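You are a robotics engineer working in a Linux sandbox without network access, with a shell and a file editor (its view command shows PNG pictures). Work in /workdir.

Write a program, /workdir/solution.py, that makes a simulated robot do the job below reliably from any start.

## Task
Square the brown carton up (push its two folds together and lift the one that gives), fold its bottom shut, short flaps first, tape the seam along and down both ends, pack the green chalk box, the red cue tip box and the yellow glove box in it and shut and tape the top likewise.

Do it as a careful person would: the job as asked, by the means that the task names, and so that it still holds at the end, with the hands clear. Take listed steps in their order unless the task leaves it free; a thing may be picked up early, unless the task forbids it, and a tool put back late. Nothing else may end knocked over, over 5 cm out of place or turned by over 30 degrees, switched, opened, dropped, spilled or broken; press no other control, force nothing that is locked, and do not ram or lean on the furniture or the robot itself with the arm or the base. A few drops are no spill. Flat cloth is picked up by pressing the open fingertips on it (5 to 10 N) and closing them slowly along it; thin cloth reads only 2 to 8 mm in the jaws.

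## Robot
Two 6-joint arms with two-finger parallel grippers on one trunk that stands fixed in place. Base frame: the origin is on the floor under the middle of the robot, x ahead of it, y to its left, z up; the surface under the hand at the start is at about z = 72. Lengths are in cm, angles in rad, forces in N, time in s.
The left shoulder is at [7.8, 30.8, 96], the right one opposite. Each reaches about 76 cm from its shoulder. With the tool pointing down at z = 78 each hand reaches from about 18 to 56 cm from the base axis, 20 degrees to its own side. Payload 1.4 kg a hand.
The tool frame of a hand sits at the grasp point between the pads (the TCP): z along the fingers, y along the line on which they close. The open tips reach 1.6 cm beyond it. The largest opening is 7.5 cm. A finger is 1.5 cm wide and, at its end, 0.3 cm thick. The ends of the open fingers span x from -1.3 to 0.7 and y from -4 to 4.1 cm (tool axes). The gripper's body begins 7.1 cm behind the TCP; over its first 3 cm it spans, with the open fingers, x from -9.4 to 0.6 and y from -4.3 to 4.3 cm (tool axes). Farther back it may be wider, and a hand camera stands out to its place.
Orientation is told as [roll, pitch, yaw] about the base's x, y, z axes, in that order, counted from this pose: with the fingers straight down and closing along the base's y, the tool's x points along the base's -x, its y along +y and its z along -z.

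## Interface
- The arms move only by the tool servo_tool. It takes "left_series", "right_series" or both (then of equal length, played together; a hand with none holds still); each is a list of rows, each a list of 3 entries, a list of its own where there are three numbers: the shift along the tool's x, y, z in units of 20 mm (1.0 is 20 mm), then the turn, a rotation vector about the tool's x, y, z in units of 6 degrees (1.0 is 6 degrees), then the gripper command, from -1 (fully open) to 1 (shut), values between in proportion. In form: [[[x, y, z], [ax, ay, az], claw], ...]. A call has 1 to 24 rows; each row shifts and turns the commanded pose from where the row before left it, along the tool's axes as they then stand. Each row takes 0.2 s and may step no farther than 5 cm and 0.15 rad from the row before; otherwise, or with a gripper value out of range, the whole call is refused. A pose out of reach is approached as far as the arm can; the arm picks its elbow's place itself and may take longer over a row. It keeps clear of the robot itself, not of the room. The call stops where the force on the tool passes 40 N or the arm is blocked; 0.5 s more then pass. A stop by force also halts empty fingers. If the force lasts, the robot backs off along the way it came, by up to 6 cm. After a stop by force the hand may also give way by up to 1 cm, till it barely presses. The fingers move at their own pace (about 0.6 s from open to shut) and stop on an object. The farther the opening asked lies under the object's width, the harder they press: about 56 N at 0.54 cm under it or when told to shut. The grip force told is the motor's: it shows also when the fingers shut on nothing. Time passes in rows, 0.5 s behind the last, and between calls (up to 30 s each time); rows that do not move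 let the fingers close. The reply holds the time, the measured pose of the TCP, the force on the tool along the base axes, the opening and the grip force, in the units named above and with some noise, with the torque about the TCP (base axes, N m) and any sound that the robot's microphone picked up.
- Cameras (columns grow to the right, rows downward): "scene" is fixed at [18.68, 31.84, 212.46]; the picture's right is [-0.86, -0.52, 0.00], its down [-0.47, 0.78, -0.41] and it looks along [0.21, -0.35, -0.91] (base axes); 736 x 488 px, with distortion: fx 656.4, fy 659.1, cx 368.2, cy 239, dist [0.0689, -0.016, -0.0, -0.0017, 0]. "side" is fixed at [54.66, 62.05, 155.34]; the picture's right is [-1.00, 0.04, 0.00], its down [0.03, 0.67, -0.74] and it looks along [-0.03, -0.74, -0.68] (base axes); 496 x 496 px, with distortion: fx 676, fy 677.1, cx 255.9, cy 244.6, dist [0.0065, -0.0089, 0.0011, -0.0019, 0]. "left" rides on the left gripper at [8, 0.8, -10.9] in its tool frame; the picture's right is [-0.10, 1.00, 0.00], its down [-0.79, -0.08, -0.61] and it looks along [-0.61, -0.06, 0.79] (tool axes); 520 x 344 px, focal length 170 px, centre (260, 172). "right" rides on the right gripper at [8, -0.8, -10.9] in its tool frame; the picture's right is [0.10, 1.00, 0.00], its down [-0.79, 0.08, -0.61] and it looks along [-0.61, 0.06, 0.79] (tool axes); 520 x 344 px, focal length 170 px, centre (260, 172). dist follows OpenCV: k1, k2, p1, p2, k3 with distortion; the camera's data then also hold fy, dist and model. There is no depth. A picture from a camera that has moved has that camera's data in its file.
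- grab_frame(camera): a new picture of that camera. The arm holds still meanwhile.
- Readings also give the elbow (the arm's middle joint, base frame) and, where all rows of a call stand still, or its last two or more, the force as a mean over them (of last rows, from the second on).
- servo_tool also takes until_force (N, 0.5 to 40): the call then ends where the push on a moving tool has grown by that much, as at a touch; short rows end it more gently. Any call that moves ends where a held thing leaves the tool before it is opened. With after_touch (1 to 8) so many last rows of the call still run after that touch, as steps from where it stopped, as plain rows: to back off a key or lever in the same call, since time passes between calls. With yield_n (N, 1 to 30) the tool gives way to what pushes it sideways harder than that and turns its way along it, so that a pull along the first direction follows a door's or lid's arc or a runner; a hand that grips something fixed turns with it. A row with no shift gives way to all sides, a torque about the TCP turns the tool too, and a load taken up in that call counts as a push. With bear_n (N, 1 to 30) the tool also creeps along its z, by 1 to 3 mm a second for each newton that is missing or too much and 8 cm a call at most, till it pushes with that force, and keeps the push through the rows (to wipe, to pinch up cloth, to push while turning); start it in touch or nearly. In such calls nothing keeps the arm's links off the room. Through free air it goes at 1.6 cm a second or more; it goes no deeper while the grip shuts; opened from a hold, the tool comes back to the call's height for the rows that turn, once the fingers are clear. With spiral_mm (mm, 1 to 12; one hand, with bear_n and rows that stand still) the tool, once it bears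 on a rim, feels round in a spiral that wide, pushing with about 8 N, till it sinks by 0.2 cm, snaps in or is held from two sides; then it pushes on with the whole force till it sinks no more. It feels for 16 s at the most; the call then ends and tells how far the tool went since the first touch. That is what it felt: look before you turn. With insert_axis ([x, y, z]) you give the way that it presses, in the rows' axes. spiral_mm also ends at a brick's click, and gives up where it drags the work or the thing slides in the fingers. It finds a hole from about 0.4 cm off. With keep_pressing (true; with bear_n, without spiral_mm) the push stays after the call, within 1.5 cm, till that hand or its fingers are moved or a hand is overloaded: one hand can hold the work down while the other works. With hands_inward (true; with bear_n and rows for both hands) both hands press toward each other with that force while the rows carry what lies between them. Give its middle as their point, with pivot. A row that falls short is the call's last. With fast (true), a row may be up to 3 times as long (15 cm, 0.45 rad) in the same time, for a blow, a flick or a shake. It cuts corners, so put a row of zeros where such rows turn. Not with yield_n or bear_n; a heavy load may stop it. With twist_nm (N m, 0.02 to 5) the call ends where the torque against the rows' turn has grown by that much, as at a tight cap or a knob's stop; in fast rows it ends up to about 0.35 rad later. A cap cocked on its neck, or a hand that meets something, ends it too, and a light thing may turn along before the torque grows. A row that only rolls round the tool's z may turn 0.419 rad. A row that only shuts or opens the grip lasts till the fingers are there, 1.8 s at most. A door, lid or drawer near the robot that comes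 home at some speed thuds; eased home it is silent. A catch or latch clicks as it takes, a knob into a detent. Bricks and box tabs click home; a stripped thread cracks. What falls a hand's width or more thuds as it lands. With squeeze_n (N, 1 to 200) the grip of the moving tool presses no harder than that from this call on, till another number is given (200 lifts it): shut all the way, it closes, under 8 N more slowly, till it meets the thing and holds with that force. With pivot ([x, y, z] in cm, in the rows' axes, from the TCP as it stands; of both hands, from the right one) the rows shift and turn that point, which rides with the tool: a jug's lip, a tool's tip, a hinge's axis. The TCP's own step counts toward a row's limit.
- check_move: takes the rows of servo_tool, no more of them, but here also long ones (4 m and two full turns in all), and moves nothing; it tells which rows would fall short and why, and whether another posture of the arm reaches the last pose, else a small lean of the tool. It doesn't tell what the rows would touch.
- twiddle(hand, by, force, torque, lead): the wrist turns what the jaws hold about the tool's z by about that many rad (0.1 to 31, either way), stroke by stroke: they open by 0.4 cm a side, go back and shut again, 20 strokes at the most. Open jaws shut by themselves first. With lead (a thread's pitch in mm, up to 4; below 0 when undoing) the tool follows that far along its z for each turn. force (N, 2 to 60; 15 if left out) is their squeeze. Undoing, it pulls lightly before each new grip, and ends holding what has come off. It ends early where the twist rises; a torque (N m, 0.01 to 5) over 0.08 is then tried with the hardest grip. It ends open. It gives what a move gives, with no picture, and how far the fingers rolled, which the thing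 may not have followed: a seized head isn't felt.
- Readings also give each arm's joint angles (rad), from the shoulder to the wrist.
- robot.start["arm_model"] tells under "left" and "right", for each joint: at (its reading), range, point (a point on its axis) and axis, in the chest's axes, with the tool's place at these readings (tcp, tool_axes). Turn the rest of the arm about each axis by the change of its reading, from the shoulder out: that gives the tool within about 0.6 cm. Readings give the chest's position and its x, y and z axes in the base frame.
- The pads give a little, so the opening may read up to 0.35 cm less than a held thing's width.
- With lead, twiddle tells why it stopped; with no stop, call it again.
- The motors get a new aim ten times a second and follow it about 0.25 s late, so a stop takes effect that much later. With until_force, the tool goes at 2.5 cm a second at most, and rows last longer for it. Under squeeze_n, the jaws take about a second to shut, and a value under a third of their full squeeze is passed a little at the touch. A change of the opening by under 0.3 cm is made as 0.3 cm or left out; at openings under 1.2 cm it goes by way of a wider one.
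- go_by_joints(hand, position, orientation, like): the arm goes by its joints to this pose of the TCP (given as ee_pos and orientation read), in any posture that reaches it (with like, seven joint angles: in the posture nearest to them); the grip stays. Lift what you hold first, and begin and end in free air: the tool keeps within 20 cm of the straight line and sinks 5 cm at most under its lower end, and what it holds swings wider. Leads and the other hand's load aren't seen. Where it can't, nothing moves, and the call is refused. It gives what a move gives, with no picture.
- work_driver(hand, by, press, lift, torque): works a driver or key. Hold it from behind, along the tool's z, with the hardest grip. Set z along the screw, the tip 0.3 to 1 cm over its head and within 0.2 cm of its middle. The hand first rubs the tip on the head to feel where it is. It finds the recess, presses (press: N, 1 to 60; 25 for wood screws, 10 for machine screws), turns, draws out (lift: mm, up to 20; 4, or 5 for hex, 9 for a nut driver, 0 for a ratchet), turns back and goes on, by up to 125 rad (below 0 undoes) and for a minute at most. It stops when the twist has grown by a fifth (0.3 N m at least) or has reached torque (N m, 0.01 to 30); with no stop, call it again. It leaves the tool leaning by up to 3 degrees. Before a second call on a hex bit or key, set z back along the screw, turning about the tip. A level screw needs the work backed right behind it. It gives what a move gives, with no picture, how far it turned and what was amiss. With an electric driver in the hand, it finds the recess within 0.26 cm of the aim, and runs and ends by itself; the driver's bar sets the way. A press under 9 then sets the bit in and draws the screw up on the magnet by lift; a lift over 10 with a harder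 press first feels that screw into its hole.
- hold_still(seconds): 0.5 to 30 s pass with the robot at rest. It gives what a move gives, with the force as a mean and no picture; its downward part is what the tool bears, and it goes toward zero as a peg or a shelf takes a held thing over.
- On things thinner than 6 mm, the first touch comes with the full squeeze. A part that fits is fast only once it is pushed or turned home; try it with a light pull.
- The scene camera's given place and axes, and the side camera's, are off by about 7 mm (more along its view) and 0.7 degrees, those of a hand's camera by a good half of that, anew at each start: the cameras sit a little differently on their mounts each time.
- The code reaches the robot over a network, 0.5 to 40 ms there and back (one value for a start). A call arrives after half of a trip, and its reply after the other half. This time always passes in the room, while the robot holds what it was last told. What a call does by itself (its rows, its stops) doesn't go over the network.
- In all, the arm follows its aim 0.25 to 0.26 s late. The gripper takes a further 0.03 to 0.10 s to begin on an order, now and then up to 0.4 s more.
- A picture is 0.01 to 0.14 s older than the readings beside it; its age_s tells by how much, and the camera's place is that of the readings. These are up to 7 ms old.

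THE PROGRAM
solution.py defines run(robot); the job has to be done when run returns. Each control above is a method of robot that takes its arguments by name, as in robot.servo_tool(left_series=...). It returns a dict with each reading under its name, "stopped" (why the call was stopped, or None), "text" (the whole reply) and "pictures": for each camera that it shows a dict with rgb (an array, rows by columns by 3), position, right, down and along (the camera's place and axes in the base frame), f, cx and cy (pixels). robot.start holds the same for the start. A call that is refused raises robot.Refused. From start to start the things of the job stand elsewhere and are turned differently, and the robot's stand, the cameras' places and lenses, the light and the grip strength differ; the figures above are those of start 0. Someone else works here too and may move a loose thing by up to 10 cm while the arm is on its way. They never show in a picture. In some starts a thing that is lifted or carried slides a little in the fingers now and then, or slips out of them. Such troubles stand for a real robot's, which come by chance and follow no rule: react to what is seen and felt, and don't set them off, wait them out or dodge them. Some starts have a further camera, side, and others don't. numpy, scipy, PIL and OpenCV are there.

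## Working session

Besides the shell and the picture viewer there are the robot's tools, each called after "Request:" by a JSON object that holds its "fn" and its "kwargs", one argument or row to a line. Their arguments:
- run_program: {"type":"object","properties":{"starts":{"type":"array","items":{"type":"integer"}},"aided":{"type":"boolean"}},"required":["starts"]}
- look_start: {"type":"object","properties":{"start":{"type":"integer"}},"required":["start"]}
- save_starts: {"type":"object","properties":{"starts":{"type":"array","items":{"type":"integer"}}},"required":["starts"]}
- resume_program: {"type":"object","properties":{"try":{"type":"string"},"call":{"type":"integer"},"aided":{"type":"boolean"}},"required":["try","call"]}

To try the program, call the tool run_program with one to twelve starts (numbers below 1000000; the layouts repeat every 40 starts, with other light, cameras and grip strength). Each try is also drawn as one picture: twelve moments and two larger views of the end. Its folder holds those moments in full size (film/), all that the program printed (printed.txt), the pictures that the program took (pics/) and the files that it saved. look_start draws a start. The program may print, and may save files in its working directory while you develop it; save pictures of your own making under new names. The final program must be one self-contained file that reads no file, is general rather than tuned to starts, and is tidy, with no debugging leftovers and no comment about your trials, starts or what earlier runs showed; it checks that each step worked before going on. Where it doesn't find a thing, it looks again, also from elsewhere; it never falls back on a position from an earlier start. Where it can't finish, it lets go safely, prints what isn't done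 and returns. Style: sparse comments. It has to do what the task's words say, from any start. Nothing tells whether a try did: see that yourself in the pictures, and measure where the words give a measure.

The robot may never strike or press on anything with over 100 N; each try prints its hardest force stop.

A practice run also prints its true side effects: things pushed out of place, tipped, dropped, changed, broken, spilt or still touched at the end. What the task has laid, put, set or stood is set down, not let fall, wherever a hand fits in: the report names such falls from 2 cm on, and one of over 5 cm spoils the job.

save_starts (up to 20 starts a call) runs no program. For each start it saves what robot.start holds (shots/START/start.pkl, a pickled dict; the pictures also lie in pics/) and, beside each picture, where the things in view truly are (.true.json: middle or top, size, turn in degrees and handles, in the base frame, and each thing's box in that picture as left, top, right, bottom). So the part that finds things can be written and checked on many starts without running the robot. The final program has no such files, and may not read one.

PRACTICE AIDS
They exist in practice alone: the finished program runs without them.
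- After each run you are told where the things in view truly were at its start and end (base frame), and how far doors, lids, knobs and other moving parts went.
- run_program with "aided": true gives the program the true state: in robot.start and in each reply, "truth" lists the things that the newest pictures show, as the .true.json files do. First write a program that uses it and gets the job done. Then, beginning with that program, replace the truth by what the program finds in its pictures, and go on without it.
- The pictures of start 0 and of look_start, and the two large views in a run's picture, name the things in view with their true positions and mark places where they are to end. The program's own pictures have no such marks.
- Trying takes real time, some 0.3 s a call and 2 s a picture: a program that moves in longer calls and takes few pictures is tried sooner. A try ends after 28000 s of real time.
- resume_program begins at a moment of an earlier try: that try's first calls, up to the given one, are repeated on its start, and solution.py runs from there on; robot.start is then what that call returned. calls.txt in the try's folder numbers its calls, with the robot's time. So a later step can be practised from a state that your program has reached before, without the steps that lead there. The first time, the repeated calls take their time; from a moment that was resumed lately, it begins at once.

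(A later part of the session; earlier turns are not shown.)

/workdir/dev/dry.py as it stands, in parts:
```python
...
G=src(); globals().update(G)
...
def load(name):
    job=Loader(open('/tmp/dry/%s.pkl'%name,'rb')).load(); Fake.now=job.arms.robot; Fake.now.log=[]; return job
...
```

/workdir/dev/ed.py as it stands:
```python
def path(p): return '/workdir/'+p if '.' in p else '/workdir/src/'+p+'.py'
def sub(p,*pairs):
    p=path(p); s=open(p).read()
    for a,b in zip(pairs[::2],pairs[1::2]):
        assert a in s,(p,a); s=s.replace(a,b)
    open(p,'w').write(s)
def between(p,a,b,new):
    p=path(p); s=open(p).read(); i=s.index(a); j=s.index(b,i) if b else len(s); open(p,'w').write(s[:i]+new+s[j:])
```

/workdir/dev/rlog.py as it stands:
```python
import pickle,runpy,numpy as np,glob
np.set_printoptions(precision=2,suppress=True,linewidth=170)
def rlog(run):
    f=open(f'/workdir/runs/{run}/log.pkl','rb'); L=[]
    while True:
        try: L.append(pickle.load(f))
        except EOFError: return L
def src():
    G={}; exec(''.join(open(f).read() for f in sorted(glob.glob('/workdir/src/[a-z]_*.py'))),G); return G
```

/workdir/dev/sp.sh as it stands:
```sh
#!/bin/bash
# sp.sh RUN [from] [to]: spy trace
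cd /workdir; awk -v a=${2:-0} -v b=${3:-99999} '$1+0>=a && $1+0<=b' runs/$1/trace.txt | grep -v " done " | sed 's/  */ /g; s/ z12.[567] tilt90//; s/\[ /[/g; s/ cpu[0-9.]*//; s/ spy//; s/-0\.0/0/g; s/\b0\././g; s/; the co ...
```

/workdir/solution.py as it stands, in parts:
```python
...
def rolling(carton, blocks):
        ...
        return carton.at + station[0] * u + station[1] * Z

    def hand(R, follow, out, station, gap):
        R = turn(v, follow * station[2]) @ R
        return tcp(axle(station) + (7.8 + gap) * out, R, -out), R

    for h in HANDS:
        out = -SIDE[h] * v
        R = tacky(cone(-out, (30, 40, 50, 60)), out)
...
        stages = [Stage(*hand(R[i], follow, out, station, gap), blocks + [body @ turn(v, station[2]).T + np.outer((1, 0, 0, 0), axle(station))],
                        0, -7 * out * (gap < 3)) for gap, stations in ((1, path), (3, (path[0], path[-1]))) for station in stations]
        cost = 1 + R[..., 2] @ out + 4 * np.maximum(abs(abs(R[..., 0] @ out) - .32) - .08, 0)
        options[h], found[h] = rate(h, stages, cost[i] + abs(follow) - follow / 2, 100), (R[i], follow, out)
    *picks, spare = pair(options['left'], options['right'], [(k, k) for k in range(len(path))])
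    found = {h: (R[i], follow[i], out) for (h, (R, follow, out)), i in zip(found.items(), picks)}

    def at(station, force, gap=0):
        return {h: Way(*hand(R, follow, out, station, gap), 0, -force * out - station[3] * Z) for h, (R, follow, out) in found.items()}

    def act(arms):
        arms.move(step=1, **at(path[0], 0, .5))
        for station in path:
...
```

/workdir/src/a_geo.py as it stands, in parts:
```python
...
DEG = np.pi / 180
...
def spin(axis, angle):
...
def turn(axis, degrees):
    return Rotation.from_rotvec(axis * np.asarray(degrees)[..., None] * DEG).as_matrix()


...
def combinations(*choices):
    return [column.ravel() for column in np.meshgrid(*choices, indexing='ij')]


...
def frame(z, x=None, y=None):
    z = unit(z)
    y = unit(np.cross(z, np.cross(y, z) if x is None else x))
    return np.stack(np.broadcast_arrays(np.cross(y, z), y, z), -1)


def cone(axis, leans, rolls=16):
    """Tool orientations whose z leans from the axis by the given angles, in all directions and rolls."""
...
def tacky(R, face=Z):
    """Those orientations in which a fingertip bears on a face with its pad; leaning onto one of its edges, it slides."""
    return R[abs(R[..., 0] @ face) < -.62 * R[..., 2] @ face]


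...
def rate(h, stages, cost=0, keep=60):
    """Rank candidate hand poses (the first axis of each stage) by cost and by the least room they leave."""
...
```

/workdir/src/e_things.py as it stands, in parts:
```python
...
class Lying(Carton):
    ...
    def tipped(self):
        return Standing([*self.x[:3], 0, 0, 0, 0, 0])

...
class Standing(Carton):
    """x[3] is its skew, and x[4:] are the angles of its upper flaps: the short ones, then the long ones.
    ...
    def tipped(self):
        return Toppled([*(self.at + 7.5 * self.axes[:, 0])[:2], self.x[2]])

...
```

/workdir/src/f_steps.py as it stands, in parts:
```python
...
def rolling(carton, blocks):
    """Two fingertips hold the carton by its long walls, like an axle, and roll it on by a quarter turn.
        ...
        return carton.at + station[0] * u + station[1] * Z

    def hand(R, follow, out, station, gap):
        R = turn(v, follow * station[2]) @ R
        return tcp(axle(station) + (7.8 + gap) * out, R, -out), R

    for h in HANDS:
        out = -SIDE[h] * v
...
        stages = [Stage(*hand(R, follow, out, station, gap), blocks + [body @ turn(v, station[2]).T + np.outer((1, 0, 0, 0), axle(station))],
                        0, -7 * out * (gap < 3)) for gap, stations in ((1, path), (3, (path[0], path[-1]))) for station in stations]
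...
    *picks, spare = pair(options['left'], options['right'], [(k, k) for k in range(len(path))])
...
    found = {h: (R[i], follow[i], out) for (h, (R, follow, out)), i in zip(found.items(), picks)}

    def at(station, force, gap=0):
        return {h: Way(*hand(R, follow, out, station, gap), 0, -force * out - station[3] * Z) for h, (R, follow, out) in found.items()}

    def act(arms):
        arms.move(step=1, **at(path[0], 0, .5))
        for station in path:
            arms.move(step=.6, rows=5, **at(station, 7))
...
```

Request:
{"fn": "resume_program", "kwargs": {
  "try": "094_start46",
  "call": 304,
  "aided": true
}}

```text
start 46: the program ran to its end; ended at 819 s after 115 calls; force stops 0; side effects: none; picture: runs/098_start46/film.png
truly, at the start (base frame, cm): brown carton middle [38.7, -17.7, 72.2], turned -162.0 degrees; green chalk box middle [47.8, 13.8, 73.4], turned 133.0 degrees; brown carton inside top [37.3, -13.5, 79.8], turned -162.0 degrees; red cue tip box middle [56.5, 6.7, 73.5], turned -156.0 degrees; yellow glove box middle [60.5, -6.3, 73.7], turned -53.0 degrees; brown carton left wall middle [42.0, -16.6, 72.8], turned to 2.0 degrees (shut 90.0, open 0.0); brown carton back wall middle [24.4, -22.3, 73.1], turned to 178.0 degrees (shut 90.0, open 0.0); brown carton front top flap middle [41.4, -26.1, 72.2], turned to 0.0 degrees (shut 90.0, open 0.0); brown carton left top flap middle [44.7, -24.7, 72.8], turned to 0.0 degrees (shut 90.0, open 0.0); brown carton back top flap middle [27.2, -30.8, 73.1], turned to 0.0 degrees (shut 90.0, open 0.0); brown carton front bottom flap middle [35.9, -9.2, 72.2], turned to 0.0 degrees (shut 90.0, open 0.0); brown carton left bottom flap middle [39.4, -8.5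, 72.8], turned to 0.0 degrees (shut 90.0, open 0.0); brown carton back bottom flap middle [21.7, -13.9, 73.1], turned to 0.0 degrees (shut 90.0, open 0.0); red tape gun middle [15.9, -45.0, 74.9], turned -41.0 degrees; carton leaflet middle [62.0, -42.8, 85.3], turned -130.0 degrees
truly, at the end (base frame, cm): brown carton middle [41.3, 1.2, 84.6], turned -177.0 degrees; green chalk box middle [47.8, 13.8, 73.4], turned 133.0 degrees; brown carton inside top [41.7, -6.4, 89.1], turned -177.0 degrees; red cue tip box middle [56.6, 6.8, 73.5], turned -155.0 degrees; yellow glove box middle [66.6, -1.4, 73.7], turned -53.0 degrees; brown carton back wall middle [41.4, -14.1, 84.6], turned to 92.6 degrees (shut 90.0, open 0.0); brown carton back bottom flap middle [41.2, -10.3, 89.7], turned to 90.0 degrees (shut 90.0, open 0.0); brown carton back top flap middle [41.4, -14.1, 75.8], turned to 0.5 degrees (shut 90.0, open 0.0); brown carton front bottom flap middle [41.5, -2.6, 89.7], turned to 90.2 degrees (shut 90.0, open 0.0); brown carton front top flap middle [41.3, 1.2, 75.8], turned to 0.9 degrees (shut 90.0, open 0.0); brown carton right bottom flap middle [34.0, -7.0, 89.3], turned to 91.0 degrees (shut 90.0, open 0.0); brown carton right wall middle [30.2, -7.0, 84.6], turned to 87.4 degrees (shut 90.0, open 0.0); brown carton right top flap middle [30.2, -7.0, 76.2], turned to -0.1 degrees (shut 90.0, open 0.0); brown carton left bottom flap middle [48.7, -6.0, 89.2], turned to 92.6 degrees (shut 90.0, open 0.0); brown carton left wall middle [52.5, -5.9, 84.6], turned to 87.4 degrees (shut 90.0, open 0.0); brown carton left top flap middle [52.5, -5.9, 76.2], turned to 0.0 degrees (shut 90.0, open 0.0)
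truly, parts that move: brown carton left wall turns from 90 (shut) to 0 (open) degrees: 2 at the start, 2 to 87.4 on the way, 87.4 at the end; brown carton back wall turns from 90 (shut) to 0 (open) degrees: 178 at the start, 92.6 to 178 on the way, 92.6 at the end; brown carton front top flap turns from 90 (shut) to 0 (open) degrees: 0 at the start, 0 to 1.9 on the way, 0.9 at the end; brown carton left top flap turns from 90 (shut) to 0 (open) degrees: 0 at the start, 0 to 0 on the way, 0 at the end; brown carton back top flap turns from 90 (shut) to 0 (open) degrees: 0 at the start, 0 to 0.5 on the way, 0.5 at the end; brown carton front bottom flap turns from 90 (shut) to 0 (open) degrees: 0 at the start, 0 to 90.4 on the way, 90.2 at the end; brown carton left bottom flap turns from 90 (shut) to 0 (open) degrees: 0 at the start, 0 to 92.8 on the way, 92.6 at the end; brown carton back bottom flap turns from 90 (shut) to 0 (open) degrees: 0 at the start, 0 to 90.3 on the way, 90 at the end
END t819
```

Request:
{"fn": "resume_program", "kwargs": {
  "try": "094_start45",
  "call": 437,
  "aided": true
}}

```text
start 45: the program ran to its end; ended at 1034 s after 117 calls; force stops 1, the hardest at 40 N; side effects: none; picture: runs/099_start45/film.png
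truly, at the start (base frame, cm): brown carton middle [38.3, -12.5, 72.2], turned -145.0 degrees; green chalk box middle [32.5, 7.2, 73.4], turned -132.0 degrees; brown carton inside top [35.8, -8.9, 79.8], turned -145.0 degrees; red cue tip box middle [45.1, 17.3, 73.5], turned -35.0 degrees; yellow glove box middle [58.0, 2.6, 73.7], turned 37.0 degrees; brown carton back wall middle [26.1, -21.1, 73.1], turned to 178.0 degrees (shut 90.0, open 0.0); brown carton back bottom flap middle [21.0, -13.9, 73.1], turned to 0.0 degrees (shut 90.0, open 0.0); brown carton front bottom flap middle [33.2, -5.3, 72.2], turned to 0.0 degrees (shut 90.0, open 0.0); brown carton left wall middle [41.2, -10.5, 72.8], turned to 2.0 degrees (shut 90.0, open 0.0); brown carton left bottom flap middle [36.3, -3.6, 72.8], turned to 0.0 degrees (shut 90.0, open 0.0); brown carton back top flap middle [31.2, -28.4, 73.1], turned to 0.0 degrees (shut 90.0, open 0.0); brown carton front top flap middle [43.4, -19.8, 72.2], turned to 0.0 degrees (shut 90.0, open 0.0); brown carton left top flap middle [46.1, -17.5, 72.8], turned to 0.0 degrees (shut 90.0, open 0.0); carton leaflet middle [56.7, -29.1, 85.3], turned -137.0 degrees; red tape gun middle [18.0, -41.7, 74.9], turned -48.0 degrees
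truly, at the end (base frame, cm): brown carton middle [34.0, -13.0, 84.6], turned -40.0 degrees; green chalk box middle [21.7, 0.2, 73.4], turned 51.0 degrees; brown carton inside top [38.9, -7.1, 89.1], turned -40.0 degrees; red cue tip box middle [45.1, 17.3, 73.5], turned -35.0 degrees; yellow glove box middle [65.5, -6.8, 73.7], turned 36.0 degrees; brown carton back wall middle [44.3, -1.6, 84.6], turned to 92.6 degrees (shut 90.0, open 0.0); brown carton front top flap middle [34.1, -12.9, 75.8], turned to 2.0 degrees (shut 90.0, open 0.0); brown carton front bottom flap middle [36.5, -10.1, 89.7], turned to 90.1 degrees (shut 90.0, open 0.0); brown carton back bottom flap middle [41.9, -4.5, 89.7], turned to 90.1 degrees (shut 90.0, open 0.0); brown carton back top flap middle [44.3, -1.6, 75.8], turned to 0.2 degrees (shut 90.0, open 0.0); brown carton left bottom flap middle [33.4, -2.7, 89.3], turned to 89.8 degrees (shut 90.0, open 0.0); brown carton left wall middle [30.6, -0.1, 84.6], turned to 87.4 degrees (shut 90.0, open 0.0); brown carton left top flap middle [30.6, -0.2, 76.2], turned to 1.4 degrees (shut 90.0, open 0.0); brown carton right bottom flap middle [45.0, -11.9, 89.1], turned to 94.1 degrees (shut 90.0, open 0.0); brown carton right wall middle [47.8, -14.4, 84.6], turned to 87.4 degrees (shut 90.0, open 0.0); red tape gun middle [30.3, -41.8, 74.9], turned -77.0 degrees
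truly, parts that move: brown carton back wall turns from 90 (shut) to 0 (open) degrees: 178 at the start, 45 to 178 on the way, 92.6 at the end; brown carton back bottom flap turns from 90 (shut) to 0 (open) degrees: 0 at the start, -1.6 to 90.3 on the way, 90.1 at the end; brown carton front bottom flap turns from 90 (shut) to 0 (open) degrees: 0 at the start, -1.5 to 90.3 on the way, 90.1 at the end; brown carton left wall turns from 90 (shut) to 0 (open) degrees: 2 at the start, 2 to 135 on the way, 87.4 at the end; brown carton left bottom flap turns from 90 (shut) to 0 (open) degrees: 0 at the start, -1.8 to 148.6 on the way, 89.8 at the end; brown carton back top flap turns from 90 (shut) to 0 (open) degrees: 0 at the start, -0.3 to 9.7 on the way, 0.2 at the end; brown carton front top flap turns from 90 (shut) to 0 (open) degrees: 0 at the start, -0.3 to 13.8 on the way, 2 at the end; brown carton left top flap turns from 90 (shut) to 0 (open) degrees: 0 at the start, 0 to 1.5 on the way, 1.4 at the end
END t1034
```

```bash
cd /workdir && ls runs | tail -3; for r in $(ls runs | tail -2); do dev/sp.sh $r | cut -d' ' -f4- | tr '\n' ';' | sed 's/exp left/\nL/g; s/exp right/R/g; s/hands[^;]*//g'; echo; done
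```

```text
097_start46
098_start46
099_start45
STEP 5 turning it over;
L room2.9 [.32, .47, -.82];R room2.9 [.34, -.46, -.82];force 5 lift [.0 .0] ;force 7 lift [.0 .0] ;force 10 lift [.1 .0] ;force 14 lift [1.9 1.6] ;
L room2.9 [.32, .47, -.82];R room2.9 [.32, .47, -.82];force 7 lift [.0 .0] ;force 10 lift [.0 .0] ;
L room2.5 [0, .5, -.87];R room2.8 [.0, -.5, -.87];force 7 lift [1.5 1.5] ;force 15 lift [1.3 1.6] ;force 20 lift [1.4 2.2] ;
L room2.8 [.48, .13, -.87];R room2.8 [.48, .13, -.87];force 7 lift [.0 .0] ;force 15 lift [.0 .7] ;force 20 lift [.5 4.0] ;
L room2.7 [0, .77, -.64];R room2.7 [0, -.77, -.64];force 7 lift [1.6 1.8] ;force 15 lift [1.4 2.1] ;END;
STEP 5 turning it over;
L room2.3 [.3, .49, -.82];R room2.9 [.32, -.56, -.77];force 5 lift [1.8 1.6] ;force 7 lift [1.8 1.8] ;force 10 lift [1.8 2.2] ;force 14 lift [1.8 2.5] ;
L room2.1 [.3, .49, -.82];R room2.3 [.34, -.46, -.82];force 7 lift [.0 .0] ;force 10 lift [.0 .0] ;
L room1.4 [0, .5, -.87];R room0.4 [.0, -.5, -.87];force 7 lift [1.8 2.0] ;force 15 lift [2.1 2.1] ;force 20 lift [2.1 2.3] ;
L room0.9 [.52, .25, -.82];R room0.7 [.54, .18, -.82];force 7 lift [.0 .0] ;force 15 lift [.0 .0] ;force 20 lift [1.5 .3] ;
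L room2.7 [0, .77, -.64];R room2.7 [0, -.77, -.64];force 7 lift [1.8 1.8] ;force 15 lift [2.3 2.2] ;END;
```

```bash
cd /workdir && cat > /tmp/e6.py <<'EOF'
from ed import *
sub('f_steps',"""        R = tacky(cone(-out, (30, 40, 50, 60)), out)
        i, follow = combinations(range(len(R)), (-.4, 0, .3))
""","""        aside, lean, roll, follow = combinations(np.arange(-55, 56, 11), (-20, -12, 0, 8), np.arange(0, 360, 15), (-.4, 0, .3))
        R = turn(out, roll) @ frame(-out, x=Z) @ spin(1, lean * DEG) @ spin(0, aside * DEG)
""","hand(R[i], follow, out, station, gap), blocks","hand(R, follow, out, station, gap), blocks",
"""        cost = 1 + R[..., 2] @ out + 4 * np.maximum(abs(abs(R[..., 0] @ out) - .32) - .08, 0)
        options[h], found[h] = rate(h, stages, cost[i] + abs(follow) - follow / 2, 100), (R[i], follow, out)
""","""        cost = abs(aside) / 100 + abs(lean + 12) / 20 + abs(follow) - follow / 2
        options[h], found[h] = rate(h, stages, cost, 100), (R, follow, out)
""","""    found = {h: (R[i], follow[i], out) for""","""    print(*((out @ R[i]).round(2).tolist() + [follow[i]] for (R, follow, out), i in zip(found.values(), picks)), end=' ')
    found = {h: (R[i], follow[i], out) for""")
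EOF
dev/py /tmp/e6.py; cat > /tmp/v2.py <<'EOF'
import dry; from dry import *
import builtins
print=builtins.print; G['print']=lambda *a,**k:print(*(fm(x) for x in a),**k)
fm=lambda x:'('+' '.join('%.1f'%v for v in x)+')'
for n in range(0,40,4):
    job=load('%d_2'%n); b=job.bench; c=Standing([*job.work,0,0,0,0,0]); t=time.time()
    print(n,job.work.round(),'%.1f %.1f'%(rolling(c,b.fixed).room,rolling(c.tipped(),b.fixed).room),'%.1f'%(time.time()-t))
EOF
dev/py /tmp/v2.py
```

```text
(-0.2 -0.5 -0.8 0.0) (-0.2 -0.8 -0.6 0.0) (-0.3 0.8 -0.5 0.3) (-0.2 -0.8 -0.6 0.0) 0 [ 36. -17. 125.] 2.2 1.1 1.6
(-0.2 0.5 -0.8 0.0) (-0.2 -0.7 -0.7 0.0) (-0.2 0.8 -0.6 0.3) (-0.2 -0.5 -0.8 0.0) 4 [ 43.  -5. 140.] 2.6 3.0 1.7
(-0.2 -0.5 -0.8 0.0) (-0.2 0.8 -0.6 0.0) (-0.2 0.8 -0.6 0.3) (-0.2 -0.8 -0.6 0.0) 8 [ 34. -12. 125.] 0.3 2.2 1.0
(-0.2 0.5 -0.8 0.0) (-0.2 -0.7 -0.7 0.0) (-0.2 0.8 -0.6 0.3) (-0.2 -0.5 -0.8 0.0) 12 [ 41.  -9. 140.] 3.0 2.8 1.8
(-0.2 0.5 -0.8 0.0) (-0.2 -0.5 -0.8 0.0) (-0.2 0.8 -0.6 0.3) (-0.2 -0.5 -0.8 0.0) 16 [ 42. -19. 135.] 2.9 -3.0 1.5
(-0.2 0.7 -0.7 0.0) (-0.2 0.7 -0.7 0.0) (-0.2 0.8 -0.6 0.0) (-0.2 -0.5 -0.8 0.0) 20 [ 43.  -1. 140.] 3.0 2.6 1.6
(-0.2 -0.5 -0.8 0.0) (-0.2 0.7 -0.7 0.0) (-0.2 0.8 -0.6 0.0) (-0.2 -0.7 -0.7 0.0) 24 [ 41.  -3. 140.] 2.6 3.0 1.9
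(-0.2 0.5 -0.8 0.0) (-0.2 -0.8 -0.6 0.0) (-0.2 0.8 -0.6 0.0) (-0.2 -0.8 -0.6 0.0) 28 [ 38.  -7. 135.] 2.7 2.5 1.7
(-0.2 0.5 -0.8 0.0) (-0.2 -0.7 -0.7 0.0) (-0.2 0.8 -0.6 0.0) (-0.2 -0.7 -0.7 0.0) 32 [ 41.  -6. 140.] 2.8 3.0 1.7
(-0.2 0.5 -0.8 0.0) (-0.2 -0.5 -0.8 0.0) (-0.2 0.8 -0.6 0.3) (-0.2 -0.5 -0.8 0.0) 36 [ 41. -12. 140.] 2.7 3.0 1.7
```

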